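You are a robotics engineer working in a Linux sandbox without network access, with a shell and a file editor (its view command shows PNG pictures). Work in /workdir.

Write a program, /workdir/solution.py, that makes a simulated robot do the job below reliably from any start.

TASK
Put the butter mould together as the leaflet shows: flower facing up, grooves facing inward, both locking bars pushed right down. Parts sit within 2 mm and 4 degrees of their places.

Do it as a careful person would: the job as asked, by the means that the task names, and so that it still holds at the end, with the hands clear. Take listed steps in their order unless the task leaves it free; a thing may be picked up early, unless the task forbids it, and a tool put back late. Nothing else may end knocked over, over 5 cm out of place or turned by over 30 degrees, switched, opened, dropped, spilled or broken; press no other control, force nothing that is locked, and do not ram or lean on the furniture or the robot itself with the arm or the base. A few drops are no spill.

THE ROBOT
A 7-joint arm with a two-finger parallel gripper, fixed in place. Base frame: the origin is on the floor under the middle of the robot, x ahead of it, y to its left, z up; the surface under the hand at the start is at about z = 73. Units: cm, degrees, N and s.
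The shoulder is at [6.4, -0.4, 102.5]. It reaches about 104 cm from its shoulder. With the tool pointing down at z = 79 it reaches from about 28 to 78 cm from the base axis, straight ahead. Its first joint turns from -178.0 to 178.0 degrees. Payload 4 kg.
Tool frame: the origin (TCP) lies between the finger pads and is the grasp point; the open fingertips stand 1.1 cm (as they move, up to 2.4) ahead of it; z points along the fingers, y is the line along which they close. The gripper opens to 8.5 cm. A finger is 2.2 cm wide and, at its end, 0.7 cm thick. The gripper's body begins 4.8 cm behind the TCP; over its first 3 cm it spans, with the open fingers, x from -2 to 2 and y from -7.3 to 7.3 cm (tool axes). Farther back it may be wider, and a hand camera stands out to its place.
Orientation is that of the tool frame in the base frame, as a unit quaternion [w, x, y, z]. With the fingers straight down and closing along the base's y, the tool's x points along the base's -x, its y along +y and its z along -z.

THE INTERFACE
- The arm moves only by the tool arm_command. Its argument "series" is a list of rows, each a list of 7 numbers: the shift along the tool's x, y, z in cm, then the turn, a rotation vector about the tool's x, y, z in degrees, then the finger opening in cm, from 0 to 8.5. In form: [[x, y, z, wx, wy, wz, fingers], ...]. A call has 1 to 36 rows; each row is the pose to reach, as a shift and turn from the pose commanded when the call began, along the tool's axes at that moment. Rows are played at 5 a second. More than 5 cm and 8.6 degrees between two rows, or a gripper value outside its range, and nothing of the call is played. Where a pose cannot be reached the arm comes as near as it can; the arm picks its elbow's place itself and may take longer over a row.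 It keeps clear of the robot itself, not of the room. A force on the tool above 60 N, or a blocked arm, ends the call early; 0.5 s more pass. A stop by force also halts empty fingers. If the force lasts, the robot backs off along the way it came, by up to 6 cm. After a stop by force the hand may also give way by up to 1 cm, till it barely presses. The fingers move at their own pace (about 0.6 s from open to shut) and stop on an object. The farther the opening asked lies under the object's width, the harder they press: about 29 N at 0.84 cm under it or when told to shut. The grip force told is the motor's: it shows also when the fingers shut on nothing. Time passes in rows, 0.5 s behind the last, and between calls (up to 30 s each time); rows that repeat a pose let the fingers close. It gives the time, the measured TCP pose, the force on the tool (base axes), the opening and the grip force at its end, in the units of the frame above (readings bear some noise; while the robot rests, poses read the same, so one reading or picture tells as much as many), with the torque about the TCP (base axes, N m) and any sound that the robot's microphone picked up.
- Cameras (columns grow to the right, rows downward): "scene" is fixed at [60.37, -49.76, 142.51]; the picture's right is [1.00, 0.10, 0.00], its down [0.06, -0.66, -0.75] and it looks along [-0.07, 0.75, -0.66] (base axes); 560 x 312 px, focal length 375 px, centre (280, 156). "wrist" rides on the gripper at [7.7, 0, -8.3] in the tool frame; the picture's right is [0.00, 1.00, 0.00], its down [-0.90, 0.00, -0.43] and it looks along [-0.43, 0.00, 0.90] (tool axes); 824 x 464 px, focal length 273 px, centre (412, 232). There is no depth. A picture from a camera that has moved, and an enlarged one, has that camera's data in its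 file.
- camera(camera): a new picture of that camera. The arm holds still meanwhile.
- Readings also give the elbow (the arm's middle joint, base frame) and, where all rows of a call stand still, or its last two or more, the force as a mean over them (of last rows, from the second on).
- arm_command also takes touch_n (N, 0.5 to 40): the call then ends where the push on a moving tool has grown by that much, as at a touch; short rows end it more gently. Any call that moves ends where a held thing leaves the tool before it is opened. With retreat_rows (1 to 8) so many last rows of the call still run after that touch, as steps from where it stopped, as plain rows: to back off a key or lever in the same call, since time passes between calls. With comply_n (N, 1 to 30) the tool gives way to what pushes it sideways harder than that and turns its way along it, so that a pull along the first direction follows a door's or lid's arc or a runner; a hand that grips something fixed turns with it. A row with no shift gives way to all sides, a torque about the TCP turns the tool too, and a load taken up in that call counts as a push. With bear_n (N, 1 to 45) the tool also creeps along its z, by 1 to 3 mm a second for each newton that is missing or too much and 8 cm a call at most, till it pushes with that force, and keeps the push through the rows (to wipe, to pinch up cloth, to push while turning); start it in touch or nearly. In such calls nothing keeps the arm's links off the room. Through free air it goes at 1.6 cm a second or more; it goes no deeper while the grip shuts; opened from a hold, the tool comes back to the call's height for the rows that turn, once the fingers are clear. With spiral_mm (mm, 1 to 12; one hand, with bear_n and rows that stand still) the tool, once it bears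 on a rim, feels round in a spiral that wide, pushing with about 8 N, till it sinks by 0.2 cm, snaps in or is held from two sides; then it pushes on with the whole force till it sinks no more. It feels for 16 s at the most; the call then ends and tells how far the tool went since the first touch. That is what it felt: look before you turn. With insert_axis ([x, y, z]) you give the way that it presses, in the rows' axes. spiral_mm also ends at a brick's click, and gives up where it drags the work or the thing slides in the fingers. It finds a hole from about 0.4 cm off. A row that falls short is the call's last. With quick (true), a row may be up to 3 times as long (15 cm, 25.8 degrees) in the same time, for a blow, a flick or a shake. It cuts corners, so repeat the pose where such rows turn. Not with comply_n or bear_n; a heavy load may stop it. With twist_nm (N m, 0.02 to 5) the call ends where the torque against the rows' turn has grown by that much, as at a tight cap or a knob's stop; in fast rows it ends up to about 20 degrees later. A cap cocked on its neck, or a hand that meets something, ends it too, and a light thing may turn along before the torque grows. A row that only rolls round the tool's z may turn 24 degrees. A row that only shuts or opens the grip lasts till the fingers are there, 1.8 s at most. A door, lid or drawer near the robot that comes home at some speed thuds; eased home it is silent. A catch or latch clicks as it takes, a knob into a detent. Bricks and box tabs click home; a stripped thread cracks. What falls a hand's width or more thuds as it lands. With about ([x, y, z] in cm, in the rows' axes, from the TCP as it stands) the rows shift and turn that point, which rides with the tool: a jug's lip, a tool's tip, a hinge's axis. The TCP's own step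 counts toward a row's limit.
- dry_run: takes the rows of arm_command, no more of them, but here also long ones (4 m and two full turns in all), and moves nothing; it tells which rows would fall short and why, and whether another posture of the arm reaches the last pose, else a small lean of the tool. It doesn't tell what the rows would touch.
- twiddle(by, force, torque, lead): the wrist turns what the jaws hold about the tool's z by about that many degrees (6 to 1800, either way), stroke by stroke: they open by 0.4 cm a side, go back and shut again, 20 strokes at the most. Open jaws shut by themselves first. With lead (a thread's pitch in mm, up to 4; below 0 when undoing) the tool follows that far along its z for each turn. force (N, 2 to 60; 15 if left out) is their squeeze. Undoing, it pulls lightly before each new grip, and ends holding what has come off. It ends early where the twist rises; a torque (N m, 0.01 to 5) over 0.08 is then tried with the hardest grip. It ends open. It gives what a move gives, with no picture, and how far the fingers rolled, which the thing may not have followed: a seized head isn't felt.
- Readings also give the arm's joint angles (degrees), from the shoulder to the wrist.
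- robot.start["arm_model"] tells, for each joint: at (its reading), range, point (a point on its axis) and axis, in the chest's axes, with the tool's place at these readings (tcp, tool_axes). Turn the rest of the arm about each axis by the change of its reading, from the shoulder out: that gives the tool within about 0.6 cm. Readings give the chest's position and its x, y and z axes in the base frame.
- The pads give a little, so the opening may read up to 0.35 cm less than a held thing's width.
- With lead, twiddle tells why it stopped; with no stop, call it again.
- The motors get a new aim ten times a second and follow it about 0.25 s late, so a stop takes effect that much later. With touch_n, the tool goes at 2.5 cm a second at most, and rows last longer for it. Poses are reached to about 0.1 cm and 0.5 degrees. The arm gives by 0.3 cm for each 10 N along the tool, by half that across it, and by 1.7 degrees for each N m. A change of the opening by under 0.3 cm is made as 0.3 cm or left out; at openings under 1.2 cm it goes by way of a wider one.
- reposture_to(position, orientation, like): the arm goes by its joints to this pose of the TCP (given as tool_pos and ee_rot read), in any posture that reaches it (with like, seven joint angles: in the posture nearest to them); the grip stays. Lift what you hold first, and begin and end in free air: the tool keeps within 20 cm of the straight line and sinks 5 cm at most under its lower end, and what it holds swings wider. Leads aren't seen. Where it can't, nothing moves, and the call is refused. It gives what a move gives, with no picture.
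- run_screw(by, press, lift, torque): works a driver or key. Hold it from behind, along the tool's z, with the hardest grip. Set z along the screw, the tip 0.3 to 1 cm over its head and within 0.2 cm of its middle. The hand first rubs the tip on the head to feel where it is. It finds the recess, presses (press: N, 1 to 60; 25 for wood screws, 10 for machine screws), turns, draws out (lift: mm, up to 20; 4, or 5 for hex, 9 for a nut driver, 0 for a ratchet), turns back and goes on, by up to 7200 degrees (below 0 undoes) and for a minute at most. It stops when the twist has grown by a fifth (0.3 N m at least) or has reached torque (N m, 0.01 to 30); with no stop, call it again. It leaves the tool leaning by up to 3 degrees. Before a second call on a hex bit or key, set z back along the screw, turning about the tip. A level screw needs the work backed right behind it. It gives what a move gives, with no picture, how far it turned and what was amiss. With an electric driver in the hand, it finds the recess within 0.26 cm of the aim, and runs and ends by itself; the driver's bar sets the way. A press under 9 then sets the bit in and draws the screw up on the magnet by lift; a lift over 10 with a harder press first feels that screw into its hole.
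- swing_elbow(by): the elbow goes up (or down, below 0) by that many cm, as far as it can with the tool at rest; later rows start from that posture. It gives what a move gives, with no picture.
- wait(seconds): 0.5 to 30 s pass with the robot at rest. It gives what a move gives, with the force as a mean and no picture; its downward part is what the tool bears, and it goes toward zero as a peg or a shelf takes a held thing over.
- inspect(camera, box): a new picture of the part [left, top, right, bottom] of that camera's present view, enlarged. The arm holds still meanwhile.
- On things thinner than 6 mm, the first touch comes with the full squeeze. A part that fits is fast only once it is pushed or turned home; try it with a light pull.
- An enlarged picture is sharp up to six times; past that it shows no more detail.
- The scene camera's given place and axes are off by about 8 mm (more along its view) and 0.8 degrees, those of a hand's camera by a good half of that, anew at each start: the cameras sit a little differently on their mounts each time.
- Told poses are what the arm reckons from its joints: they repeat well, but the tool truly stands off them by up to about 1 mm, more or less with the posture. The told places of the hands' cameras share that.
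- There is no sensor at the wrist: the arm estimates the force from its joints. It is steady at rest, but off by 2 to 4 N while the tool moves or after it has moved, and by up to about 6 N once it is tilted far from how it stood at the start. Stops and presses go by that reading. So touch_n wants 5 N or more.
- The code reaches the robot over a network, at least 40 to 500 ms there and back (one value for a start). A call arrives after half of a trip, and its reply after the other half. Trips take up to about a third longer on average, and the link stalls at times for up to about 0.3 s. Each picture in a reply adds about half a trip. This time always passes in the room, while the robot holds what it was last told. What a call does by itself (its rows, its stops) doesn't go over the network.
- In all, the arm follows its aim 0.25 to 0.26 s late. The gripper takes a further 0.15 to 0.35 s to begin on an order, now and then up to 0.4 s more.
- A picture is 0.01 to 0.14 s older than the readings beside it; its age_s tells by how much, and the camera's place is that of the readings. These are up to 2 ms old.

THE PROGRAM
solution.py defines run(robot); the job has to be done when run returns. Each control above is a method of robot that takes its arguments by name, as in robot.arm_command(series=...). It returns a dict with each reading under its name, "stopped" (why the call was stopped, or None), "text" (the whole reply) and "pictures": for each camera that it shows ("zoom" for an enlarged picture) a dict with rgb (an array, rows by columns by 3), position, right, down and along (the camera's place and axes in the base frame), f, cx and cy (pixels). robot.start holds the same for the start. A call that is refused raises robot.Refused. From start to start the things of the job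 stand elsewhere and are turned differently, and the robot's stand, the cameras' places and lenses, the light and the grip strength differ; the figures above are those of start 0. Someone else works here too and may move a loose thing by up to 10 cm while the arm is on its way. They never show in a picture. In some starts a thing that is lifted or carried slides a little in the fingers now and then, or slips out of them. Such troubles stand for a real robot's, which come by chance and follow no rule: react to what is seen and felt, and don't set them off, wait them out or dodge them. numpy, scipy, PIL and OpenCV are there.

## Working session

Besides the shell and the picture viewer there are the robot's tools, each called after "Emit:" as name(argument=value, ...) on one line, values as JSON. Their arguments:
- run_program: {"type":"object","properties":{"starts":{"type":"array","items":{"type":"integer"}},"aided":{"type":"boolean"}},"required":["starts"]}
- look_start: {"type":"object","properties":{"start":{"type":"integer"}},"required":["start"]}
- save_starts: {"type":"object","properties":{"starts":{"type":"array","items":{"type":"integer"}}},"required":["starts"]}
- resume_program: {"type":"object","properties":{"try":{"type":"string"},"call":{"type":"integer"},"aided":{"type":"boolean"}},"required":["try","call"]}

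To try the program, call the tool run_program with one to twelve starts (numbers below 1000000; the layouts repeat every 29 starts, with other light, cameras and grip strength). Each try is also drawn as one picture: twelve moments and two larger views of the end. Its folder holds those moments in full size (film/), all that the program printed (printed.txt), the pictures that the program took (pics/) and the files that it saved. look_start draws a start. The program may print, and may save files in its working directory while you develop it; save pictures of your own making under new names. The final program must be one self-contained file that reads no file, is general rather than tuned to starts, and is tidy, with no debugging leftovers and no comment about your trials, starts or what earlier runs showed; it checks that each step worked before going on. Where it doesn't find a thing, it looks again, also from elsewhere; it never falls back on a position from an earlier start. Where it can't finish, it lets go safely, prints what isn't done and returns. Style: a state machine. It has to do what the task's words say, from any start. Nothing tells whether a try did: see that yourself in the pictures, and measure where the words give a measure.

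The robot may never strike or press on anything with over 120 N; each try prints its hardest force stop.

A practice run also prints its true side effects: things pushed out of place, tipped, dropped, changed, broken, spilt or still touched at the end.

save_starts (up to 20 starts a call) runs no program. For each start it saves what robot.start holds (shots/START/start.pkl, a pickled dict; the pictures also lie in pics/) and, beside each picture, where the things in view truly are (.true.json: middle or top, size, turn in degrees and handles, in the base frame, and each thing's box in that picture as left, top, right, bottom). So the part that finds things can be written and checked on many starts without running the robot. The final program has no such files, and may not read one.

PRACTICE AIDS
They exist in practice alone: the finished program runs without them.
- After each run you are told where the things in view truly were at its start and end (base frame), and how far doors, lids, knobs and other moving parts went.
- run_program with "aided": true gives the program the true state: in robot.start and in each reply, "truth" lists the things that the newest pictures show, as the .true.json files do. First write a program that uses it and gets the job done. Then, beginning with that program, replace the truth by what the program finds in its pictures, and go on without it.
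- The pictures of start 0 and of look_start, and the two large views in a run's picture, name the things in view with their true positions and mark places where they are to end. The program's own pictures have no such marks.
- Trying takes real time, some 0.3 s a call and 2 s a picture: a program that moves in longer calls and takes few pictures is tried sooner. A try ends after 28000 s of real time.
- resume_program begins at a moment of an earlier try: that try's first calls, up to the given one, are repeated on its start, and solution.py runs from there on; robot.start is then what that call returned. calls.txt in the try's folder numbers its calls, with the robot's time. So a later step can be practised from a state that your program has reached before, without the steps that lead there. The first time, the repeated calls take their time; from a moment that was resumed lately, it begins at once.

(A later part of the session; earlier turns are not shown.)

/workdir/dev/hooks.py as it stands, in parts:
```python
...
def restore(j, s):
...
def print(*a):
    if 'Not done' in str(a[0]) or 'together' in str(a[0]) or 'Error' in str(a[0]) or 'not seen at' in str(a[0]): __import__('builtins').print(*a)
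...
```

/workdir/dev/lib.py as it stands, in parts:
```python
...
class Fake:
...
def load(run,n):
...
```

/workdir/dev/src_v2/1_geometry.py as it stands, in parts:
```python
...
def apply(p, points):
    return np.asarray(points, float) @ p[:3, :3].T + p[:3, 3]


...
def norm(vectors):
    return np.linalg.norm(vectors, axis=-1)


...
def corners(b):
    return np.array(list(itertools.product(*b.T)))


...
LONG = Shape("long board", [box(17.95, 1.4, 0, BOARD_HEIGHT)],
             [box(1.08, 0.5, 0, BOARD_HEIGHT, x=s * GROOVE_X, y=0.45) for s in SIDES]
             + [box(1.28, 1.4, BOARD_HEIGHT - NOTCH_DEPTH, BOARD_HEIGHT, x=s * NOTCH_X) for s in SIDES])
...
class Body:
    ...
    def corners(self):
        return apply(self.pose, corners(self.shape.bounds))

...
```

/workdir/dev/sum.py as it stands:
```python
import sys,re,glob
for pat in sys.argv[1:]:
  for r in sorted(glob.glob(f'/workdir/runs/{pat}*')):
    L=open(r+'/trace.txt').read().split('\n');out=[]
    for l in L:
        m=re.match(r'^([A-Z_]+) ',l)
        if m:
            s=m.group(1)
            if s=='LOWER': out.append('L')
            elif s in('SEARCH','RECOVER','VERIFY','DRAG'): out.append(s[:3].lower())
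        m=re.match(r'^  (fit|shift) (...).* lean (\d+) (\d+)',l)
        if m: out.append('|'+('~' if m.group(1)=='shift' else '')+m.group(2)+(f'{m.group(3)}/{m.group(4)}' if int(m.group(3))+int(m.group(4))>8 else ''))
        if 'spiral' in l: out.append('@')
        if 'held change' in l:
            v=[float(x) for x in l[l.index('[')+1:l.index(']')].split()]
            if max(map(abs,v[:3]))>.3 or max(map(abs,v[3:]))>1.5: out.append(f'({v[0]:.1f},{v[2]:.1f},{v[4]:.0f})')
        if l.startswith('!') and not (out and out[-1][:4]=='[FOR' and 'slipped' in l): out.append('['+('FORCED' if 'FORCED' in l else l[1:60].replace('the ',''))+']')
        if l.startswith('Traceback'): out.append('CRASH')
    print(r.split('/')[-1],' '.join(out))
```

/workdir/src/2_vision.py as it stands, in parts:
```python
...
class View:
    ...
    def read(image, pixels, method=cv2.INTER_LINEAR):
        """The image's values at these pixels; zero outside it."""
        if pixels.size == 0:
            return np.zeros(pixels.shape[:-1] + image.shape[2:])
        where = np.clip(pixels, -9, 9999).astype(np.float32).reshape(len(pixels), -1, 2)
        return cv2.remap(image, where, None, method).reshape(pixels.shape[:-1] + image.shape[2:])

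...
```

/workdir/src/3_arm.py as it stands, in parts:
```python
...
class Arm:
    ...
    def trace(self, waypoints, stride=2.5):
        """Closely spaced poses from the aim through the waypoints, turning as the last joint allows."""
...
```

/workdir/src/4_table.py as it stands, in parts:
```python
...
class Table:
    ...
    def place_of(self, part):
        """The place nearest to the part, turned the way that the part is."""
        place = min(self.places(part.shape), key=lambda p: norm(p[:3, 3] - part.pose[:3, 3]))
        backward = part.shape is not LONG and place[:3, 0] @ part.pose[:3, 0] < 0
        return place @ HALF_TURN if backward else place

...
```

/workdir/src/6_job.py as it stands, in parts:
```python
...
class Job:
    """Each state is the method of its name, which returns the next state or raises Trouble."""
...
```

```bash
cd /workdir; python dev/sum.py 01[2-9] 020 | grep '@' | cut -c1-330; python - <<'E'
import glob,re
import numpy as np
n=0;bad=[]
for r in sorted(glob.glob('/workdir/runs/0[12]*')):
    try:L=open(r+'/trace.txt').read().split('\n')
    except: continue
    if int(r.split('/')[-1][:3])<13: continue
    for i,l in enumerate(L):
        if l.startswith('LOWER'):
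            blk=[]
            for m in L[i+1:]:
                if re.match('^[A-Z]',m): break
                blk.append(m)
            n+=1
            calls=[b for b in blk if b.startswith('  #')]
            if len(calls)>1:
                print(r[14:],l,'|',L[i-1].strip()[:60])
                for b in blk: print('     ',re.sub(' +',' ',b.replace('arm_command',''))[:170])
print(n)
E
```

```text
015_start27 @ (-0.1,0.0,2) @ (-0.1,0.4,2) @
016_start3 |flo L |lon L |lon L |end L @ (-0.0,-0.3,2) L |end L |loc [part slipped out of fingers] rec sea |loc L |~loc30/60 [part slipped out of fingers] rec sea [there is no way to take locking bar] rec sea [there is no way to take locking bar] rec sea [there is no way to take locking bar] rec sea [there is no way to take lock
016_start5 |flo L |lon L @ |lon L |end L |end L |loc L |loc L ver
016_start6 |flo L |lon L |lon (-0.0,-0.6,0) L |end (0.1,-0.6,1) L @ (-0.1,-0.5,1) L |end L |loc (0.0,-0.6,-0) L |loc L ver
016_start7 |flo [flower block is not where it was] rec sea |flo L |lon (-0.2,0.3,2) (0.3,-0.3,-2) L |lon L @ |end8/8 L |end16/16 L |loc L |loc L ver
017_start12 |flo [part slipped out of fingers] rec sea |flo (0.1,-0.7,-1) L @ |lon L |lon L |end L |end (0.0,-0.5,-0) L |loc L |loc11/0 L ver
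017_start20 |flo L |lon L @ |lon8/8 (0.0,-0.5,0) L |end L |end L |loc L |loc10/8 L ver
017_start28 |flo L @ |lon L |lon L |end L |end L |loc L |loc16/16 L ver
017_start9 |flo L |lon (0.1,-0.5,-0) L |lon (-0.1,-0.6,-0) L |end8/8 (-0.4,-0.5,6) L |end16/16 (0.1,-0.3,-2) L @ (0.1,-0.4,-2) L @ |loc L |loc L ver
018_start16 |flo L |lon [FORCED] rec sea |lon L |lon [FORCED] rec sea |lon40/0 |lon40/0 (-0.8,0.6,-0) L |~lon60/30 [long board is not where it was] rec sea |end [FORCED] rec sea |end8/8 L @ L @ L @ L @ L @ [end board does not go down] rec L sea |end L @ L @ L @ L @ L @ [end board does not go down] rec L sea |end L @ L @ L @ L @ 
019_start23 |flo [FORCED] rec sea |flo L |lon [FORCED] [arm stopped on its way: held thing left tool; t] rec [long board is not seen in fingers] rec sea |lon L @ |lon |lon L |end L |end L |loc [locking bar is not where it was] rec sea |~loc45/45 L sea |loc58/32 |loc59/32 (0.2,0.7,1) L |loc [FORCED] rec sea dra sea |~loc45/45 [lo
019_start8 |flo L |lon L |lon L |end8/8 (-0.1,-1.1,0) L @ L @ (0.1,-0.4,-0) L |end16/16 [end board is not seen in fingers] rec L sea |end L |loc [FORCED] rec sea |loc L ver
020_start29 |flo L @ |lon (-0.0,-0.4,0) L |lon L |end L |end8/8 L |loc L |loc L ver
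020_start43 |flo L |lon L |lon L |end L @ (0.0,-0.6,1) L @ L @ L @ (0.1,0.1,-2) L @ [end board does not go down] rec L sea |end L @ L @ L @ (0.5,-0.0,1) [end board does not come to rest over its goal] rec [end board is not seen in fingers] rec sea dra sea |~lon48/45 (0.6,-0.0,0) L sea |lon58/32 L dra [there is no way to take lon
016_start3 LOWER end board | off seat [ 0.06 -0.02  6.8  -0.09 -0.05  0.16]
       #78 n=31 [-0.04 -0.01 6.9 -0. -0. 0. 0. ] {'touch_n': 6} -> [46.64, 38.88, 81.44] F [0.9, -0.1, 1.1] gap 0.99 t 174.7 stopped in row 29: the force on the tool changed by
       #79 n=5 [-0. 0. 0.57 0. 0. -0. 0. ] {'touch_n': 12} -> [46.68, 38.91, 81.42] F [-1.9, -2.5, 10.9] gap 0.99 t 176.5 
       #80 n=1 [0. 0. 0. 0. 0. 0. 0.] {'bear_n': 10, 'spiral_mm': 2.5} -> [46.61, 39.01, 81.33] F [-0.9, -8.5, 9.6] gap 0.99 t 193.4 
       #81 n=16 [-0.04 0.15 -6.54 0.42 -0.01 -1.75 0. ] -> [46.5, 39.19, 87.37] F [2.2, -1.3, -1.0] gap 0.99 t 197.4 
       off seat [ 0.17 0.33 6.4 0.02 -0.1 0.16]
016_start5 LOWER long board | off seat [-0.05 -0.01  1.54 -0.07  0.08  0.2 ]
       #46 n=10 [ 0.04 -0. 1.68 -0. 0. -0. 0.2 ] {'touch_n': 6} -> [48.08, 32.49, 81.63] F [1.2, -0.5, -2.2] gap 1.41 t 119.0 stopped in row 7: the force on the tool changed by
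       #47 n=1 [0. 0. 0. 0. 0. 0. 0.2] {'bear_n': 10, 'spiral_mm': 2.5} -> [48.27, 32.63, 80.83] F [-0.1, -2.8, 7.3] gap 1.41 t 137.3 
       off seat [ 0. 0.02 -0.05 -1.99 -0.09 0.46]
016_start6 LOWER end board | off seat [ 0.01  0.01  6.78  0.22 -0.04 -0.01]
       #78 n=31 [-0.11 -0.03 6.9 0. -0. 0. 0. ] {'touch_n': 6} -> [46.66, 38.83, 81.91] F [-0.2, -0.3, 3.1] gap 0.99 t 150.9 stopped in row 29: the force on the tool changed by
       #79 n=5 [-0.01 -0. 0.67 0. 0. -0. 0. ] {'touch_n': 12} -> [46.68, 38.86, 81.9] F [-2.9, -2.2, 14.1] gap 0.99 t 152.5 
       #80 n=1 [0. 0. 0. 0. 0. 0. 0.] {'bear_n': 10, 'spiral_mm': 2.5} -> [46.64, 38.93, 81.86] F [-1.7, -2.4, 8.9] gap 0.99 t 169.2 
       #81 n=15 [ 0.06 0.08 -6.38 0.08 -0.43 -0.76 0. ] -> [46.64, 38.86, 87.7] F [1.5, -0.1, -0.6] gap 0.99 t 172.8 
       off seat [0.05 0.02 6.36 0.16 0.11 0.1 ]
016_start7 LOWER long board | off seat [ 0.02 -0.01  1.6   0.24 -0.17 -0.13]
       #82 n=10 [ 0.03 -0.01 1.7 -0. 0. 0. 0.2 ] {'touch_n': 6} -> [60.12, 37.48, 81.51] F [-0.1, -2.5, 3.5] gap 1.4 t 163.9 stopped in row 7: the force on the tool changed by 
       #83 n=1 [0. 0. 0. 0. 0. 0. 0.2] {'bear_n': 10, 'spiral_mm': 2.5} -> [59.91, 37.33, 80.81] F [1.8, -2.0, 1.2] gap 1.4 t 172.0 stopped in row 1: it sank and bears again, o
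       off seat [ 0.01 0.04 0.05 -1.73 0.38 -0.39]
017_start12 LOWER flower block | off seat [ 0.05  0.05  1.19  0.1   0.04 -0.22]
       #44 n=8 [-0.01 0.02 1.29 0. 0. -0. 4.3 ] {'touch_n': 6} -> [57.76, 27.96, 78.66] F [0.4, 0.1, -1.6] gap 5.48 t 113.3 stopped in row 7: the force on the tool changed by a
       #45 n=1 [0. 0. 0. 0. 0. 0. 4.3] {'bear_n': 10, 'spiral_mm': 2.5} -> [57.65, 27.95, 78.21] F [0.1, -4.7, 8.4] gap 5.48 t 130.9 
       off seat [-0.02 0.01 -0.11 0.98 -0.58 0.5 ]
017_start20 LOWER long board | off seat [-0.03  0.01  1.63 -0.11  0.15 -0.15]
       #45 n=10 [-0.02 0.01 1.71 -0. 0. 0. 0.2 ] {'touch_n': 6} -> [73.0, -8.94, 81.52] F [-2.4, -1.7, -2.6] gap 1.4 t 115.1 stopped in row 7: the force on the tool changed by 
       #46 n=1 [0. 0. 0. 0. 0. 0. 0.2] {'bear_n': 10, 'spiral_mm': 2.5} -> [72.8, -8.86, 80.8] F [-2.0, -3.4, -1.2] gap 1.4 t 122.7 stopped in row 1: it sank and bears again, o
       off seat [ 0.01 0.05 0. -1.49 0.23 0.01]
017_start28 LOWER flower block | off seat [ 0.01 -0.03  1.22 -0.09  0.14 -0.08]
       #26 n=8 [ 0. -0. 1.33 0. 0. 0. 4.3 ] {'touch_n': 6} -> [54.08, 24.45, 77.78] F [0.5, -0.3, -0.9] gap 5.47 t 68.8 stopped in row 7: the force on the tool changed by as mu
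       #27 n=1 [0. 0. 0. 0. 0. 0. 4.3] {'bear_n': 10, 'spiral_mm': 2.5} -> [54.06, 24.45, 77.33] F [3.6, -5.2, 7.9] gap 5.47 t 86.4 
       off seat [ 0. 0.01 -0.07 0.21 0.63 -1.06]
017_start9 LOWER end board | off seat [ 0.05  0.07  6.78  0.14 -0.19  0.05]
       #95 n=31 [-1.65 0.04 6.69 -0. -0. 0. 0. ] {'touch_n': 6} -> [65.21, 27.56, 81.52] F [-1.1, -0.7, -0.6] gap 1.0 t 197.5 stopped in row 30: the force on the tool changed b
       #96 n=5 [-0.15 0. 0.63 0. 0. 0. 0. ] {'touch_n': 12} -> [65.25, 27.6, 81.48] F [-2.9, -0.8, 7.0] gap 1.0 t 199.2 
       #97 n=1 [0. 0. 0. 0. 0. 0. 0.] {'bear_n': 10, 'spiral_mm': 2.5} -> [65.22, 27.49, 81.42] F [-1.2, 8.2, 6.7] gap 1.0 t 216.0 
       #98 n=15 [ 1.67 -0.12 -6.24 -0.6 -0.9 0.83 0. ] -> [65.2, 27.01, 87.21] F [-2.9, 1.3, -0.3] gap 1.0 t 219.7 
       off seat [-0.52 -0.39 6.24 0.16 1.1 -0.91]
017_start9 LOWER end board | off seat [ 0.07  0.02  6.8   0.08 -0.    0.07]
       #109 n=31 [-1.4 -0.02 6.76 0. -0. -0. 0. ] {'touch_n': 6} -> [65.21, 27.6, 81.87] F [-1.5, -0.6, 1.0] gap 1.0 t 237.6 stopped in row 29: the force on the tool changed by
       #110 n=5 [-0.12 -0. 0.59 0. 0. -0. 0. ] {'touch_n': 12} -> [65.28, 27.65, 81.81] F [-2.4, -0.9, 8.1] gap 1.0 t 239.3 
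       #111 n=1 [0. 0. 0. 0. 0. 0. 0.] {'bear_n': 10, 'spiral_mm': 2.5} -> [65.26, 27.66, 81.54] F [-2.1, -3.7, 9.0] gap 1.0 t 256.2 
       off seat [ 0.24 0.06 0.17 -0.15 -1.56 0.86]
018_start16 LOWER end board | off seat [-0.03 -0.04  6.81 -0.15 -0.02 -0.1 ]
       #154 n=31 [-0.91 -0.04 6.84 0. -0. -0. 0. ] {'touch_n': 6} -> [53.58, 38.64, 86.95] F [0.4, 1.1, 1.9] gap 0.99 t 382.6 stopped in row 5: the force on the tool changed by
       #155 n=1 [0. 0. 0. 0. 0. 0. 0.] {'bear_n': 10, 'spiral_mm': 2.5} -> [53.58, 38.85, 86.94] F [-2.5, 1.0, 7.8] gap 0.99 t 399.9 
       #156 n=4 [-0.07 0.15 -0.72 0.05 -0.31 -1.18 0. ] -> [53.63, 38.5, 87.05] F [0.0, 2.4, -0.9] gap 0.99 t 401.4 
       off seat [-0.07 -0.15 6.35 -0.2 0.34 0.98]
018_start16 LOWER end board | off seat [-0.01  0.02  6.86 -0.02 -0.17  0.11]
       #165 n=31 [-0.99 -0.01 6.86 0. -0. -0. 0. ] {'touch_n': 6} -> [53.48, 38.68, 86.97] F [0.2, 1.1, 1.0] gap 0.99 t 413.4 stopped in row 6: the force on the tool changed by
       #166 n=1 [0. 0. 0. 0. 0. 0. 0.] {'bear_n': 10, 'spiral_mm': 2.5} -> [53.58, 38.75, 86.96] F [-0.3, 5.2, 7.1] gap 0.99 t 430.7 
       #167 n=4 [-0.03 0.03 -0.71 -0.32 -0.64 -0.94 0. ] -> [53.45, 38.32, 87.04] F [-0.9, 0.8, 0.0] gap 0.99 t 432.2 
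       off seat [-0.31 -0.21 6.32 -0.12 0.34 0.97]
018_start16 LOWER end board | off seat [ 0.   -0.04  6.82 -0.12  0.04  0.03]
       #177 n=31 [-1.01 -0.03 6.83 0. -0. 0. 0. ] {'touch_n': 6} -> [53.6, 38.66, 86.94] F [0.7, 1.4, 1.2] gap 0.99 t 446.0 stopped in row 6: the force on the tool changed by a
       #178 n=1 [0. 0. 0. 0. 0. 0. 0.] {'bear_n': 10, 'spiral_mm': 2.5} -> [53.8, 38.5, 86.94] F [0.1, 5.2, 6.5] gap 0.99 t 463.3 
       #179 n=4 [ 0.06 -0.24 -0.7 -0.04 -0.68 -1.22 0. ] -> [53.49, 38.45, 87.04] F [0.1, 0.3, -0.4] gap 0.99 t 464.8 
       off seat [-0.28 -0.07 6.35 -0.16 0.76 1.26]
018_start16 LOWER end board | off seat [-0.04  0.03  6.8   0.35  0.16 -0.07]
       #190 n=31 [-0.89 0.04 6.84 0. -0. 0. 0. ] {'touch_n': 6} -> [53.71, 38.59, 86.97] F [0.3, 0.6, 0.6] gap 0.99 t 480.4 stopped in row 6: the force on the tool changed by a
       #191 n=1 [0. 0. 0. 0. 0. 0. 0.] {'bear_n': 10, 'spiral_mm': 2.5} -> [53.73, 38.82, 86.94] F [-2.5, 2.5, 6.8] gap 0.99 t 497.7 
       #192 n=4 [-0.15 0.09 -0.73 -0.04 -0.48 -0.78 0. ] -> [53.64, 38.4, 87.05] F [0.1, 2.3, -1.0] gap 0.99 t 499.2 
       off seat [-0.16 -0.18 6.36 0.11 0.61 0.64]
018_start16 LOWER end board | off seat [-0.04 -0.08  6.82 -0.15  0.05 -0.  ]
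       #200 n=31 [-1. -0.04 6.83 0. -0. -0. 0. ] {'touch_n': 6} -> [53.56, 38.65, 86.92] F [-0.7, 0.6, 1.9] gap 0.99 t 509.3 stopped in row 6: the force on the tool changed by 
       #201 n=1 [0. 0. 0. 0. 0. 0. 0.] {'bear_n': 10, 'spiral_mm': 2.5} -> [53.5, 38.84, 86.91] F [-0.7, 0.5, 7.6] gap 0.99 t 526.6 
       #202 n=4 [ 0.02 0.2 -0.71 0.09 -0.12 -0.82 0. ] -> [53.53, 38.59, 87.03] F [1.3, 0.9, -0.3] gap 0.99 t 528.1 
      !the end board does not go down
018_start16 LOWER end board | off seat [ 0.08 -0.07  6.79 -0.05 -0.11  0.03]
       #233 n=31 [-0.03 -0.05 6.89 0. 0. 0. 0. ] {'touch_n': 6} -> [53.71, 38.84, 87.04] F [0.3, 0.4, 1.5] gap 0.99 t 587.4 stopped in row 6: the force on the tool changed by a
       #234 n=1 [0. 0. 0. 0. 0. 0. 0.] {'bear_n': 10, 'spiral_mm': 2.5} -> [53.65, 39.1, 87.06] F [-3.5, -0.6, 7.4] gap 0.99 t 604.7 
       #235 n=4 [-0.12 0.26 -0.7 -0.07 -0.11 -0.7 0. ] -> [53.75, 38.78, 87.14] F [-0.2, 0.0, -0.4] gap 0.99 t 606.2 
       off seat [-0.07 -0.05 6.38 0.02 0.36 0.54]
018_start16 LOWER end board | off seat [-0.05  0.02  6.81  0.13  0.   -0.04]
       #241 n=31 [-0.01 0.01 6.9 0. -0. 0. 0. ] {'touch_n': 6} -> [53.74, 38.81, 87.05] F [-0.8, -0.2, 1.8] gap 0.99 t 614.9 stopped in row 6: the force on the tool changed by 
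       #242 n=1 [0. 0. 0. 0. 0. 0. 0.] {'bear_n': 10, 'spiral_mm': 2.5} -> [53.9, 38.72, 87.05] F [1.1, 2.3, 7.2] gap 0.99 t 632.2 
       #243 n=4 [-0.05 -0.16 -0.7 -0.31 -0.34 -0.6 0. ] -> [53.61, 38.56, 87.15] F [1.0, 1.6, -0.3] gap 0.99 t 633.7 
       off seat [-0.29 -0.11 6.42 -0.25 0.28 0.47]
018_start16 LOWER end board | off seat [ 0.02 -0.06  6.81 -0.21 -0.16  0.18]
       #254 n=31 [-0.07 -0.05 6.91 0. -0. 0. 0. ] {'touch_n': 6} -> [53.75, 38.76, 87.05] F [0.0, 0.8, 1.8] gap 0.99 t 648.8 stopped in row 6: the force on the tool changed by 
       #255 n=1 [0. 0. 0. 0. 0. 0. 0.] {'bear_n': 10, 'spiral_mm': 2.5} -> [53.96, 38.72, 87.04] F [1.1, 4.0, 9.2] gap 0.99 t 666.1 
       #256 n=4 [-0.12 -0.17 -0.7 -0.12 -0.69 -0.62 0. ] -> [53.61, 38.45, 87.15] F [0.3, 0.1, -1.2] gap 0.99 t 667.6 
       off seat [-0.4 -0.14 6.34 -0.22 0.71 0.84]
018_start16 LOWER end board | off seat [-0.05 -0.02  6.8   0.18  0.17  0.01]
       #263 n=31 [-0.03 0.01 6.9 0. -0. 0. 0. ] {'touch_n': 6} -> [53.85, 38.87, 87.03] F [-0.2, 0.4, 1.4] gap 0.99 t 676.2 stopped in row 6: the force on the tool changed by a
       #264 n=1 [0. 0. 0. 0. 0. 0. 0.] {'bear_n': 10, 'spiral_mm': 2.5} -> [53.86, 39.15, 87.04] F [-2.1, 1.0, 8.7] gap 0.99 t 693.5 
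       #265 n=4 [-0.27 0.25 -0.7 0.03 -0.21 -1.02 0. ] -> [53.88, 38.56, 87.12] F [0.8, 1.3, -0.6] gap 0.99 t 695.0 
       off seat [-0.14 -0.22 6.33 0.01 0.36 0.88]
018_start16 LOWER end board | off seat [ 0.06 -0.06  6.79  0.12  0.07  0.1 ]
       #273 n=31 [-0.12 -0.01 6.9 0. -0. 0. 0. ] {'touch_n': 6} -> [53.82, 38.8, 87.03] F [1.2, 1.6, 1.3] gap 0.99 t 705.2 stopped in row 6: the force on the tool changed by as
       #274 n=1 [0. 0. 0. 0. 0. 0. 0.] {'bear_n': 10, 'spiral_mm': 2.5} -> [53.81, 39.0, 87.02] F [-1.4, 0.1, 7.7] gap 0.99 t 722.5 
       #275 n=4 [-0.15 0.13 -0.7 -0.19 -0.26 -1.07 0. ] -> [53.78, 38.71, 87.14] F [0.5, 0.2, -1.0] gap 0.99 t 724.0 
      !the end board does not go down
018_start16 LOWER end board | off seat [ 0.05 -0.    6.73 -0.09 -0.14 -0.09]
       #307 n=31 [ 0.05 -0. 6.86 0. 0. 0. 0. ] {'touch_n': 6} -> [53.83, 38.93, 87.06] F [-0.3, 1.4, 1.5] gap 0.99 t 784.7 stopped in row 6: the force on the tool changed by as
       #308 n=1 [0. 0. 0. 0. 0. 0. 0.] {'bear_n': 10, 'spiral_mm': 2.5} -> [53.8, 39.12, 87.03] F [-2.1, -0.2, 10.0] gap 0.99 t 802.0 
       #309 n=4 [-0.25 0.18 -0.7 -0.4 -0.22 -0.68 0. ] -> [53.74, 38.73, 87.09] F [1.6, 1.1, 0.4] gap 0.99 t 803.5 
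       off seat [-0.12 -0.07 6.27 -0.17 0.27 0.42]
018_start16 LOWER end board | off seat [-0.03 -0.09  6.85 -0.2   0.01 -0.11]
       #317 n=31 [ 0.07 -0.06 6.92 0. 0. 0. 0. ] {'touch_n': 6} -> [53.76, 38.91, 87.06] F [-0.1, -1.2, 2.7] gap 0.99 t 813.4 stopped in row 5: the force on the tool changed by
       #318 n=1 [0. 0. 0. 0. 0. 0. 0.] {'bear_n': 10, 'spiral_mm': 2.5} -> [53.69, 39.14, 87.06] F [-1.0, 2.1, 6.9] gap 0.99 t 830.7 
       #319 n=4 [-0.14 0.26 -0.7 -0.02 -0.55 -0.68 0. ] -> [53.79, 38.63, 87.12] F [-0.1, 1.3, -0.4] gap 0.99 t 832.2 
       off seat [-0.18 -0.18 6.31 -0.17 0.37 0.66]
018_start16 LOWER end board | off seat [ 0.02  0.01  6.85  0.09 -0.06 -0.02]
       #330 n=31 [0.1 0.01 6.92 0. 0. 0. 0. ] {'touch_n': 6} -> [53.82, 38.81, 87.05] F [0.9, -0.2, 2.2] gap 0.99 t 847.3 stopped in row 6: the force on the tool changed by as 
       #331 n=1 [0. 0. 0. 0. 0. 0. 0.] {'bear_n': 10, 'spiral_mm': 2.5} -> [53.81, 39.19, 87.03] F [-2.0, -0.9, 8.7] gap 0.99 t 864.6 
       #332 n=4 [-0.32 0.27 -0.7 -0.18 -0.34 -0.48 0. ] -> [53.76, 38.52, 87.14] F [-1.4, 1.8, -0.6] gap 0.99 t 866.1 
       off seat [-0.23 -0.2 6.33 -0.09 0.38 0.6 ]
018_start16 LOWER end board | off seat [ 0.01 -0.02  6.79 -0.04 -0.06  0.12]
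       #339 n=31 [ 0.04 -0.01 6.9 0. 0. 0. 0. ] {'touch_n': 6} -> [53.84, 38.9, 87.02] F [-1.2, 0.3, 2.9] gap 0.99 t 874.4 stopped in row 6: the force on the tool changed by as
       #340 n=1 [0. 0. 0. 0. 0. 0. 0.] {'bear_n': 10, 'spiral_mm': 2.5} -> [53.81, 39.09, 87.02] F [-2.5, -1.8, 7.3] gap 0.99 t 891.7 
       #341 n=4 [-0.17 0.16 -0.7 -0.24 -0.02 -1.12 0. ] -> [53.83, 38.79, 87.13] F [-0.7, 1.7, -1.5] gap 0.99 t 893.1 
       off seat [-0.03 -0.1 6.33 -0.29 -0.09 1.04]
< truncated lines 128-248 >
...18_start16 LOWER end board | off seat [-0.03 -0.02  6.8  -0.09  0.13 -0.06]
       #721 n=31 [-0.02 -0.03 6.89 0. -0. -0. 0. ] {'touch_n': 6} -> [53.8, 38.89, 86.96] F [-0.4, -0.3, 0.6] gap 0.99 t 1864.4 stopped in row 6: the force on the tool changed 
       #722 n=1 [0. 0. 0. 0. 0. 0. 0.] {'bear_n': 10, 'spiral_mm': 2.5} -> [53.77, 39.15, 86.95] F [-0.2, -1.3, 9.0] gap 0.99 t 1881.7 
       #723 n=4 [-0.17 0.18 -0.7 0.15 -0.02 -1.08 0. ] -> [53.7, 38.79, 87.03] F [-2.5, 1.6, -1.4] gap 0.99 t 1883.2 
       off seat [-0.15 -0.02 6.32 0.1 0.3 1.32]
018_start16 LOWER end board | off seat [ 0.    0.04  6.79  0.09 -0.29 -0.05]
       #734 n=31 [0.04 0.02 6.9 0. 0. 0. 0. ] {'touch_n': 6} -> [53.73, 38.8, 86.96] F [-0.7, -0.7, 2.0] gap 0.99 t 1898.3 stopped in row 6: the force on the tool changed by as
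       #735 n=1 [0. 0. 0. 0. 0. 0. 0.] {'bear_n': 10, 'spiral_mm': 2.5} -> [53.65, 39.06, 86.95] F [-3.2, -2.1, 10.1] gap 0.99 t 1915.6 
       #736 n=4 [-0.13 0.24 -0.7 0.01 -0.02 -0.69 0. ] -> [53.74, 38.69, 87.04] F [-1.1, 1.1, -1.5] gap 0.99 t 1917.1 
      !the end board does not go down
018_start16 LOWER end board | off seat [ 0.04 -0.06  6.81 -0.05  0.09 -0.02]
       #772 n=31 [ 0.05 -0.02 6.9 0. 0. 0. 0. ] {'touch_n': 6} -> [53.81, 38.94, 87.06] F [-0.2, 0.3, 2.7] gap 0.99 t 1983.7 stopped in row 6: the force on the tool changed by 
       #773 n=1 [0. 0. 0. 0. 0. 0. 0.] {'bear_n': 10, 'spiral_mm': 2.5} -> [53.81, 39.22, 87.04] F [-2.7, -0.6, 7.8] gap 0.99 t 2001.1 
       #774 n=4 [-0.29 0.22 -0.7 -0.05 -0.35 -1.14 0. ] -> [53.79, 38.62, 87.17] F [0.4, 0.8, -0.3] gap 0.99 t 2002.6 
       off seat [-0.18 -0.22 6.36 -0.24 0.54 0.82]
018_start16 LOWER end board | off seat [-0.   -0.03  6.75  0.01  0.03 -0.03]
       #782 n=31 [ 0.02 -0.01 6.88 0. 0. 0. 0. ] {'touch_n': 6} -> [53.8, 38.86, 87.05] F [-0.2, -0.7, 1.3] gap 0.99 t 2012.3 stopped in row 7: the force on the tool changed by
       #783 n=1 [0. 0. 0. 0. 0. 0. 0.] {'bear_n': 10, 'spiral_mm': 2.5} -> [53.8, 39.12, 87.06] F [-1.7, -0.7, 8.3] gap 0.99 t 2029.6 
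       #784 n=4 [-0.2 0.2 -0.7 -0.07 -0.13 -0.89 0. ] -> [53.76, 38.74, 87.2] F [-0.2, 0.1, -0.3] gap 0.99 t 2031.1 
       off seat [-0.08 -0.08 6.39 -0.18 -0.14 0.84]
018_start16 LOWER end board | off seat [-0.   -0.03  6.76 -0.    0.17 -0.02]
       #790 n=31 [ 0.04 -0.01 6.88 -0. 0. 0. 0. ] {'touch_n': 6} -> [53.78, 38.83, 87.06] F [-0.9, -0.9, 1.4] gap 0.99 t 2039.6 stopped in row 6: the force on the tool changed 
       #791 n=1 [0. 0. 0. 0. 0. 0. 0.] {'bear_n': 10, 'spiral_mm': 2.5} -> [53.9, 39.07, 87.05] F [-2.0, 0.8, 6.6] gap 0.99 t 2056.9 
       #792 n=4 [-0.26 0.06 -0.7 -0.12 -0.2 0.75 0. ] -> [53.73, 38.63, 87.16] F [-1.2, -0.7, 0.5] gap 0.99 t 2058.4 
       off seat [-0.18 -0.13 6.39 0.04 0.27 -0.9 ]
018_start16 LOWER end board | off seat [ 0.03 -0.04  6.82 -0.13  0.02 -0.14]
       #799 n=31 [-0.01 -0.02 6.91 0. 0. 0. 0. ] {'touch_n': 6} -> [53.86, 38.82, 87.04] F [-1.4, 0.0, 2.4] gap 0.99 t 2066.6 stopped in row 5: the force on the tool changed by
       #800 n=1 [0. 0. 0. 0. 0. 0. 0.] {'bear_n': 10, 'spiral_mm': 2.5} -> [54.05, 38.73, 87.03] F [-1.3, 2.9, 8.3] gap 0.99 t 2083.9 
       #801 n=4 [-0.12 -0.27 -0.7 -0.17 -0.58 -1.17 0. ] -> [53.7, 38.49, 87.13] F [0.4, 0.3, -0.2] gap 0.99 t 2085.4 
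       off seat [-0.35 -0.21 6.35 -0.17 0.53 1.39]
018_start16 LOWER end board | off seat [ 0.01 -0.01  6.81  0.01 -0.04 -0.08]
       #808 n=31 [ 0.01 -0.01 6.91 0. 0. 0. 0. ] {'touch_n': 6} -> [53.84, 38.84, 87.01] F [-1.6, -1.3, 2.2] gap 0.99 t 2093.6 stopped in row 6: the force on the tool changed b
       #809 n=1 [0. 0. 0. 0. 0. 0. 0.] {'bear_n': 10, 'spiral_mm': 2.5} -> [53.75, 39.05, 87.02] F [-3.9, -0.7, 9.0] gap 0.99 t 2110.9 
       #810 n=4 [-0.17 0.21 -0.7 -0.07 -0.18 -0.88 0. ] -> [53.8, 38.71, 87.14] F [-0.9, 0.1, -1.4] gap 0.99 t 2112.4 
      !the end board does not go down
018_start16 LOWER end board | off seat [ 0.04 -0.05  6.81  0.12 -0.06 -0.09]
       #841 n=31 [-0.03 0.04 6.86 -0. -0. -0. 0. ] {'touch_n': 6} -> [53.83, 38.81, 87.04] F [-1.1, 0.4, 1.3] gap 0.99 t 2171.4 stopped in row 7: the force on the tool changed 
       #842 n=1 [0. 0. 0. 0. 0. 0. 0.] {'bear_n': 10, 'spiral_mm': 2.5} -> [54.06, 38.7, 87.05] F [-0.8, 4.4, 7.4] gap 0.99 t 2188.7 
       #843 n=4 [-0.09 -0.3 -0.7 -0.42 -0.51 -0.59 0. ] -> [53.67, 38.53, 87.14] F [1.0, -0.2, -0.4] gap 0.99 t 2190.2 
       off seat [-0.35 -0.2 6.37 -0.33 0.36 0.42]
018_start16 LOWER end board | off seat [-0.02 -0.01  6.82 -0.04 -0.18 -0.1 ]
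       #849 n=30 [-0.05 0.04 6.83 -0. -0. 0. 0. ] {'touch_n': 6} -> [53.8, 38.78, 87.03] F [0.6, 1.1, 1.2] gap 0.99 t 2196.7 stopped in row 5: the force on the tool changed by 
       #850 n=1 [0. 0. 0. 0. 0. 0. 0.] {'bear_n': 10, 'spiral_mm': 2.5} -> [53.76, 39.02, 87.03] F [-3.2, -0.4, 7.7] gap 0.99 t 2214.0 
       #851 n=4 [-0.16 0.18 -0.7 -0.05 -0.21 -0.66 0. ] -> [53.82, 38.61, 87.09] F [-0.9, 0.5, 0.9] gap 0.99 t 2215.5 
       off seat [-0.12 -0.13 6.26 0.24 0.2 0.77]
018_start16 LOWER end board | off seat [-0.04 -0.04  6.81  0.04 -0.2  -0.04]
       #859 n=31 [-0.06 -0.01 6.9 0. -0. 0. 0. ] {'touch_n': 6} -> [53.8, 38.74, 87.01] F [-1.2, -0.2, 1.3] gap 0.99 t 2225.6 stopped in row 6: the force on the tool changed by
       #860 n=1 [0. 0. 0. 0. 0. 0. 0.] {'bear_n': 10, 'spiral_mm': 2.5} -> [53.97, 38.66, 87.01] F [-0.7, 1.7, 6.5] gap 0.99 t 2242.9 
       #861 n=4 [-0.07 -0.21 -0.7 0. -0.48 -0.64 0. ] -> [53.75, 38.42, 87.11] F [-0.7, 0.4, -0.1] gap 0.99 t 2244.4 
       off seat [-0.3 -0.26 6.32 -0.15 0.25 0.57]
018_start16 LOWER end board | off seat [-0.03  0.02  6.84  0.12 -0.03  0.14]
       #867 n=31 [-0.12 -0.01 6.86 0. -0. 0. 0. ] {'touch_n': 6} -> [53.76, 38.77, 87.01] F [1.1, 0.0, 2.1] gap 0.99 t 2251.1 stopped in row 5: the force on the tool changed by
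       #868 n=1 [0. 0. 0. 0. 0. 0. 0.] {'bear_n': 10, 'spiral_mm': 2.5} -> [53.8, 38.99, 87.02] F [-1.5, -1.0, 9.3] gap 0.99 t 2268.4 
       #869 n=4 [-0.14 0.15 -0.7 -0.02 0.02 -0.98 0. ] -> [53.79, 38.62, 87.12] F [-0.7, 1.1, 1.1] gap 0.99 t 2269.9 
       off seat [-0.1 -0.14 6.34 -0.18 -0.15 1.26]
018_start16 LOWER end board | off seat [ 0.06  0.02  6.84  0.2  -0.12  0.02]
       #876 n=31 [-0.14 0.02 6.91 0. -0. 0. 0. ] {'touch_n': 6} -> [53.84, 38.79, 87.02] F [-0.2, 0.2, 2.0] gap 0.99 t 2278.4 stopped in row 6: the force on the tool changed by
       #877 n=1 [0. 0. 0. 0. 0. 0. 0.] {'bear_n': 10, 'spiral_mm': 2.5} -> [53.82, 39.01, 86.99] F [-3.6, -1.8, 7.4] gap 0.99 t 2295.7 
       #878 n=4 [-0.18 0.15 -0.7 -0.26 -0.01 -0.97 0. ] -> [53.85, 38.64, 87.14] F [-0.1, -0.3, -0.2] gap 0.99 t 2297.2 
      !the end board does not go down
019_start23 LOWER long board | off seat [-0.    0.1   1.55  0.02  0.11 -0.11]
       #83 n=10 [ 0.01 0.04 1.68 0. 0. -0. 0.2 ] {'touch_n': 6} -> [51.64, 29.01, 81.52] F [-0.3, -1.9, 0.9] gap 1.4 t 219.1 stopped in row 7: the force on the tool changed by 
       #84 n=1 [0. 0. 0. 0. 0. 0. 0.2] {'bear_n': 10, 'spiral_mm': 2.5} -> [51.6, 29.06, 80.72] F [0.1, -0.5, 0.7] gap 1.4 t 221.7 stopped in row 1: it sank and bears again, or
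       off seat [-0.03 0.03 -0.01 0.02 0.11 -0.07]
019_start8 LOWER end board | off seat [-0.02 -0.    6.8  -0.02 -0.11  0.11]
       #77 n=31 [-1. 0.03 6.83 -0. -0. -0. 0. ] {'touch_n': 6} -> [53.59, 38.69, 82.13] F [0.6, 0.0, 0.0] gap 1.01 t 171.8 stopped in row 31: the force on the tool changed by a
       #78 n=4 [-0.05 0. 0.37 -0. -0. -0. 0. ] {'touch_n': 12} -> [53.6, 38.71, 82.13] F [-1.4, -2.1, 6.7] gap 1.01 t 173.3 
       #79 n=1 [0. 0. 0. 0. 0. 0. 0.] {'bear_n': 10, 'spiral_mm': 2.5} -> [53.58, 38.73, 82.12] F [-1.5, -2.1, 7.8] gap 1.01 t 190.3 
       #80 n=16 [ 0.94 0.03 -6.58 0.06 -0.53 0.18 0. ] -> [53.47, 38.73, 88.25] F [-1.5, 0.6, -1.2] gap 1.01 t 194.2 
       off seat [-0.04 0.11 6.39 0.03 0.26 -0.18]
019_start8 LOWER end board | off seat [ 0.03  0.01  6.71  0.15 -0.08  0.06]
       #87 n=31 [-1.06 0.06 6.78 -0. -0. -0. 0. ] {'touch_n': 6} -> [53.56, 38.66, 82.57] F [-1.5, 0.0, -0.6] gap 1.01 t 207.8 stopped in row 29: the force on the tool changed 
       #88 n=5 [-0.08 0. 0.51 -0. -0. -0. 0. ] {'touch_n': 12} -> [53.56, 38.68, 82.56] F [-3.7, -2.2, 6.6] gap 1.01 t 209.5 
       #89 n=1 [0. 0. 0. 0. 0. 0. 0.] {'bear_n': 10, 'spiral_mm': 2.5} -> [53.52, 38.56, 82.49] F [0.5, 2.8, 6.1] gap 1.01 t 226.6 
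       #90 n=16 [ 1.13 -0.13 -6.46 -0.24 -0.56 1.4 0. ] -> [53.39, 38.35, 88.42] F [-1.1, 0.4, -0.9] gap 1.01 t 230.5 
       off seat [-0.37 -0.11 6.27 0.38 0.35 -0.58]
019_start8 LOWER end board | off seat [ 0.07 -0.07  6.82 -0.    0.01 -0.07]
       #143 n=31 [-0.01 -0.04 6.91 0. 0. -0. 0. ] {'touch_n': 6} -> [61.56, 31.19, 84.01] F [-0.6, 1.4, -1.7] gap 1.01 t 337.0 stopped in row 18: the force on the tool changed 
       #144 n=15 [ 0. -0.01 3.23 -0. -0. -0. 0. ] {'touch_n': 12} -> [61.57, 31.17, 80.9] F [-2.7, 1.1, -0.4] gap 1.01 t 340.8 
       off seat [-0.02 0.03 0.02 -0. 0.01 0.08]
020_start29 LOWER flower block | off seat [ 0.04 -0.02  1.17  0.01 -0.09 -0.05]
       #28 n=8 [ 0.02 0.01 1.29 -0. 0. -0. 4.3 ] {'touch_n': 6} -> [57.62, 27.96, 77.64] F [0.0, -2.4, 0.3] gap 5.48 t 67.9 stopped in row 6: the force on the tool changed by a
       #29 n=1 [0. 0. 0. 0. 0. 0. 4.3] {'bear_n': 10, 'spiral_mm': 2.5} -> [57.61, 27.94, 77.22] F [3.4, 2.2, 2.3] gap 5.48 t 85.5 
       off seat [-0.04 -0. 0.02 -0.25 0.55 1.29]
020_start43 LOWER end board | off seat [ 0.05  0.02  6.76 -0.05 -0.12 -0.02]
       #77 n=31 [-0.05 0.02 6.89 -0. -0. -0. 0. ] {'touch_n': 6} -> [50.09, 49.45, 81.24] F [-0.9, 0.0, 0.4] gap 0.99 t 161.6 stopped in row 29: the force on the tool changed b
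       #78 n=6 [-0. 0. 0.81 0. 0. -0. 0. ] {'touch_n': 12} -> [50.11, 49.48, 81.24] F [-0.6, 0.3, 0.1] gap 0.99 t 163.4 stopped in row 5: the force on the tool changed by as mu
       #79 n=1 [0. 0. 0. 0. 0. 0. 0.] {'bear_n': 10, 'spiral_mm': 2.5} -> [50.23, 49.46, 81.24] F [-5.6, 3.1, 2.3] gap 0.99 t 180.6 
       #80 n=15 [-0.09 -0.14 -6.18 -0.61 0.28 0.09 0. ] -> [50.53, 49.12, 87.32] F [-1.1, -0.5, -2.1] gap 0.99 t 184.3 
       off seat [ 0.06 -0.52 6.79 -0.22 0.07 0.34]
020_start43 LOWER end board | off seat [ 0.03 -0.02  6.79 -0.12 -0.19 -0.1 ]
       #90 n=31 [-0.12 -0.02 6.9 -0. -0. -0. 0. ] {'touch_n': 6} -> [50.45, 49.04, 86.54] F [-1.1, -1.1, 1.1] gap 0.99 t 198.3 stopped in row 10: the force on the tool changed 
       #91 n=24 [-0.08 0. 5.43 0. 0. 0. 0. ] {'touch_n': 12} -> [50.52, 49.12, 86.44] F [-1.3, -0.2, 1.0] gap 0.99 t 200.3 stopped in row 6: the force on the tool changed by as
       #92 n=1 [0. 0. 0. 0. 0. 0. 0.] {'bear_n': 10, 'spiral_mm': 2.5} -> [50.35, 49.02, 82.8] F [-1.8, 1.5, 0.6] gap 0.99 t 215.1 stopped in row 1: it sank and bears again, or
       #93 n=13 [ 0.17 0.26 -5.3 2.5 0.07 -1.06 0. ] -> [50.47, 49.03, 88.07] F [-1.0, 1.1, -2.1] gap 0.99 t 218.3 
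       off seat [ 0.01 -0.03 6.86 -0.02 -0.23 -0.25]
020_start43 LOWER end board | off seat [ 0.05 -0.02  6.78 -0.14  0.16  0.15]
       #97 n=31 [-0.13 -0.01 6.89 -0. -0. -0. 0. ] {'touch_n': 6} -> [50.59, 49.1, 87.41] F [-0.5, -0.8, 1.1] gap 0.99 t 223.5 stopped in row 6: the force on the tool changed b
       #98 n=1 [0. 0. 0. 0. 0. 0. 0.] {'bear_n': 10, 'spiral_mm': 2.5} -> [50.49, 48.94, 85.75] F [-0.7, 0.4, 0.0] gap 0.99 t 231.5 stopped in row 1: it sank and bears again, o
       #99 n=7 [ 0.14 0.07 -2.33 0.9 -0.06 -0.88 0. ] -> [50.53, 49.02, 88.12] F [-0.5, 0.2, -1.2] gap 0.99 t 233.6 
       off seat [ 0.01 0.06 6.94 -0.14 0.16 0.15]
020_start43 LOWER end board | off seat [-0.02 -0.06  6.74 -0.03 -0.08  0.08]
       #107 n=31 [-0.12 -0.02 6.87 -0. -0. -0. 0. ] {'touch_n': 6} -> [50.61, 48.85, 86.34] F [-0.6, 0.5, 0.9] gap 0.99 t 244.2 stopped in row 10: the force on the tool changed
       #108 n=24 [-0.1 0. 5.27 -0. -0. 0. 0. ] {'touch_n': 12} -> [50.68, 48.97, 86.25] F [-0.3, 1.0, 0.3] gap 0.99 t 246.2 stopped in row 6: the force on the tool changed by a
       #109 n=1 [0. 0. 0. 0. 0. 0. 0.] {'bear_n': 10, 'spiral_mm': 2.5} -> [50.41, 49.16, 85.23] F [0.8, 0.3, 6.7] gap 0.99 t 263.4 
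       #110 n=8 [ 0.02 0.41 -2.83 0.69 -0.76 0.05 0. ] -> [50.52, 48.79, 87.42] F [-0.4, 0.8, -0.9] gap 0.99 t 265.7 
       off seat [-0.2 0.13 6.26 0.94 0.77 -0.89]
020_start43 LOWER end board | off seat [-0.02  0.04  6.86 -0.02  0.05 -0.02]
       #120 n=31 [ 0.11 0.05 6.92 -0. 0. -0. 0. ] {'touch_n': 6} -> [50.61, 49.22, 87.4] F [-0.9, -0.3, 0.4] gap 0.99 t 276.7 stopped in row 6: the force on the tool changed by
       #121 n=1 [0. 0. 0. 0. 0. 0. 0.] {'bear_n': 10, 'spiral_mm': 2.5} -> [50.57, 49.06, 82.81] F [-2.1, 0.3, 1.0] gap 0.99 t 284.1 stopped in row 1: it sank and bears again, 
       #122 n=13 [ 0.07 0.18 -5.19 2.99 -1.27 1.1 0. ] -> [50.58, 49.1, 87.98] F [-0.9, -1.1, -1.4] gap 0.99 t 287.3 
      !the end board does not go down
020_start43 LOWER end board | off seat [ 0.01 -0.02  6.79 -0.08 -0.14 -0.14]
       #156 n=31 [-0.03 -0.03 6.89 0. -0. 0. 0. ] {'touch_n': 6} -> [58.36, 41.22, 86.39] F [0.6, -0.3, 0.9] gap 0.99 t 355.5 stopped in row 8: the force on the tool changed by
       #157 n=26 [-0.03 -0.04 5.93 -0. -0. -0. 0. ] {'touch_n': 12} -> [58.38, 41.24, 86.21] F [0.8, -1.4, 1.4] gap 0.99 t 357.5 stopped in row 7: the force on the tool changed
       #158 n=1 [0. 0. 0. 0. 0. 0. 0.] {'bear_n': 10, 'spiral_mm': 2.5} -> [58.28, 41.22, 85.27] F [-1.9, -1.1, -4.8] gap 0.99 t 369.3 stopped in row 1: it sank and bears again
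       #159 n=7 [ 0.02 0.13 -2.19 0.74 -0.34 0.54 0. ] -> [58.4, 41.16, 87.6] F [-1.1, 0.7, -0.9] gap 0.99 t 371.4 
       off seat [-0.06 0.02 7.04 -0.29 -0.06 0.01]
020_start43 LOWER end board | off seat [-0.01  0.03  6.75  0.01  0.06  0.11]
       #165 n=31 [-0.09 -0.06 6.88 0. -0. 0. 0. ] {'touch_n': 6} -> [58.5, 41.13, 86.35] F [0.4, 0.3, 0.3] gap 0.99 t 380.1 stopped in row 8: the force on the tool changed by a
       #166 n=26 [-0.08 -0.05 5.94 -0. -0. -0. 0. ] {'touch_n': 12} -> [58.52, 41.13, 85.95] F [-0.1, 0.4, 1.1] gap 0.99 t 382.2 stopped in row 7: the force on the tool changed
       #167 n=1 [0. 0. 0. 0. 0. 0. 0.] {'bear_n': 10, 'spiral_mm': 2.5} -> [58.61, 40.9, 84.18] F [-0.8, -0.1, 0.6] gap 0.99 t 388.4 stopped in row 1: it sank and bears again, 
       #168 n=9 [-0.03 -0.22 -3.23 0.36 1.22 0.22 0. ] -> [58.49, 41.14, 87.44] F [0.9, -0.5, -4.0] gap 0.99 t 390.9 
       off seat [-0.13 0. 6.93 -0.16 0.25 0.26]
020_start43 LOWER end board | off seat [ 0.09 -0.01  6.8   0.07 -0.05  0.19]
       #180 n=31 [-0.13 -0.05 6.88 0. -0. -0. 0. ] {'touch_n': 6} -> [58.88, 40.8, 86.63] F [-1.2, -0.4, -1.3] gap 0.99 t 402.9 stopped in row 6: the force on the tool changed 
       #181 n=1 [0. 0. 0. 0. 0. 0. 0.] {'bear_n': 10, 'spiral_mm': 2.5} -> [58.69, 40.78, 85.75] F [0.2, -1.0, 0.8] gap 0.99 t 411.6 stopped in row 1: it sank and bears again, 
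       #182 n=6 [ 0.18 0.11 -1.73 1.06 -1.87 -1.74 0. ] -> [58.75, 40.82, 87.43] F [0.0, -0.2, -4.3] gap 0.99 t 413.5 
       off seat [-0.01 -0.04 6.84 0.22 0. 0.45]
307
```

```bash
cd /workdir; export OMP_NUM_THREADS=1 OPENBLAS_NUM_THREADS=1; cat > dev/t_seat.py <<'E'
exec(open('/workdir/dev/lib.py').read())
for pat in sys.argv[1:]:
  for run in sorted(glob.glob(f'/workdir/runs/{pat}*')):
    r=Fake(run);j=r.job=Job(r);out=[]
    for f in sorted(glob.glob(run+'/s[0-9]*.pkl')):
        d=pickle.load(open(f,'rb'));d['off']=None
        if not d['base']: continue
        restore(j,d);t=j.table
        for b in t.placed:
            if b.shape is LONG:
                top=corners(b.shape.bounds)[1::2];o=apply(b.pose,top)-apply(t.place_of(b),top)
                out.append((norm(o[:,:2]).max(),abs(o[:,2]).max(),os.path.basename(f)[1:4]))
    if out: print(run[14:],np.round(max(o[0] for o in out),2),np.round(max(o[1] for o in out),2),sorted({o[2] for o in out if o[0]>.35 or o[1]>.22})[:8])
E
python dev/t_seat.py 016 017 019 020
```

```text
016_start13 0.06 0.09 []
016_start20 0.05 0.06 []
016_start3 0.07 0.08 []
016_start5 0.07 0.08 []
016_start6 0.06 0.09 []
016_start7 0.05 0.06 []
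017_start10 0.07 0.06 []
017_start12 0.06 0.05 []
017_start20 0.05 0.06 []
017_start24 0.06 0.1 []
017_start28 0.06 0.06 []
017_start9 0.09 0.09 []
019_start14 0.07 0.05 []
019_start16 0.07 0.08 []
019_start2 0.08 0.1 []
019_start23 0.09 0.05 []
019_start3 0.06 0.08 []
019_start8 0.08 0.12 []
020_start29 0.08 0.07 []
020_start30 0.08 0.05 []
020_start31 0.08 0.08 []
020_start33 0.07 0.05 []
020_start37 0.07 0.09 []
020_start40 0.06 0.05 []
020_start43 2.1 1.16 ['089', '093', '096', '099', '106', '110', '119', '122']
020_start44 0.07 0.11 []
020_start45 0.08 0.12 []
020_start47 0.08 0.08 []
020_start48 0.11 0.05 []
```

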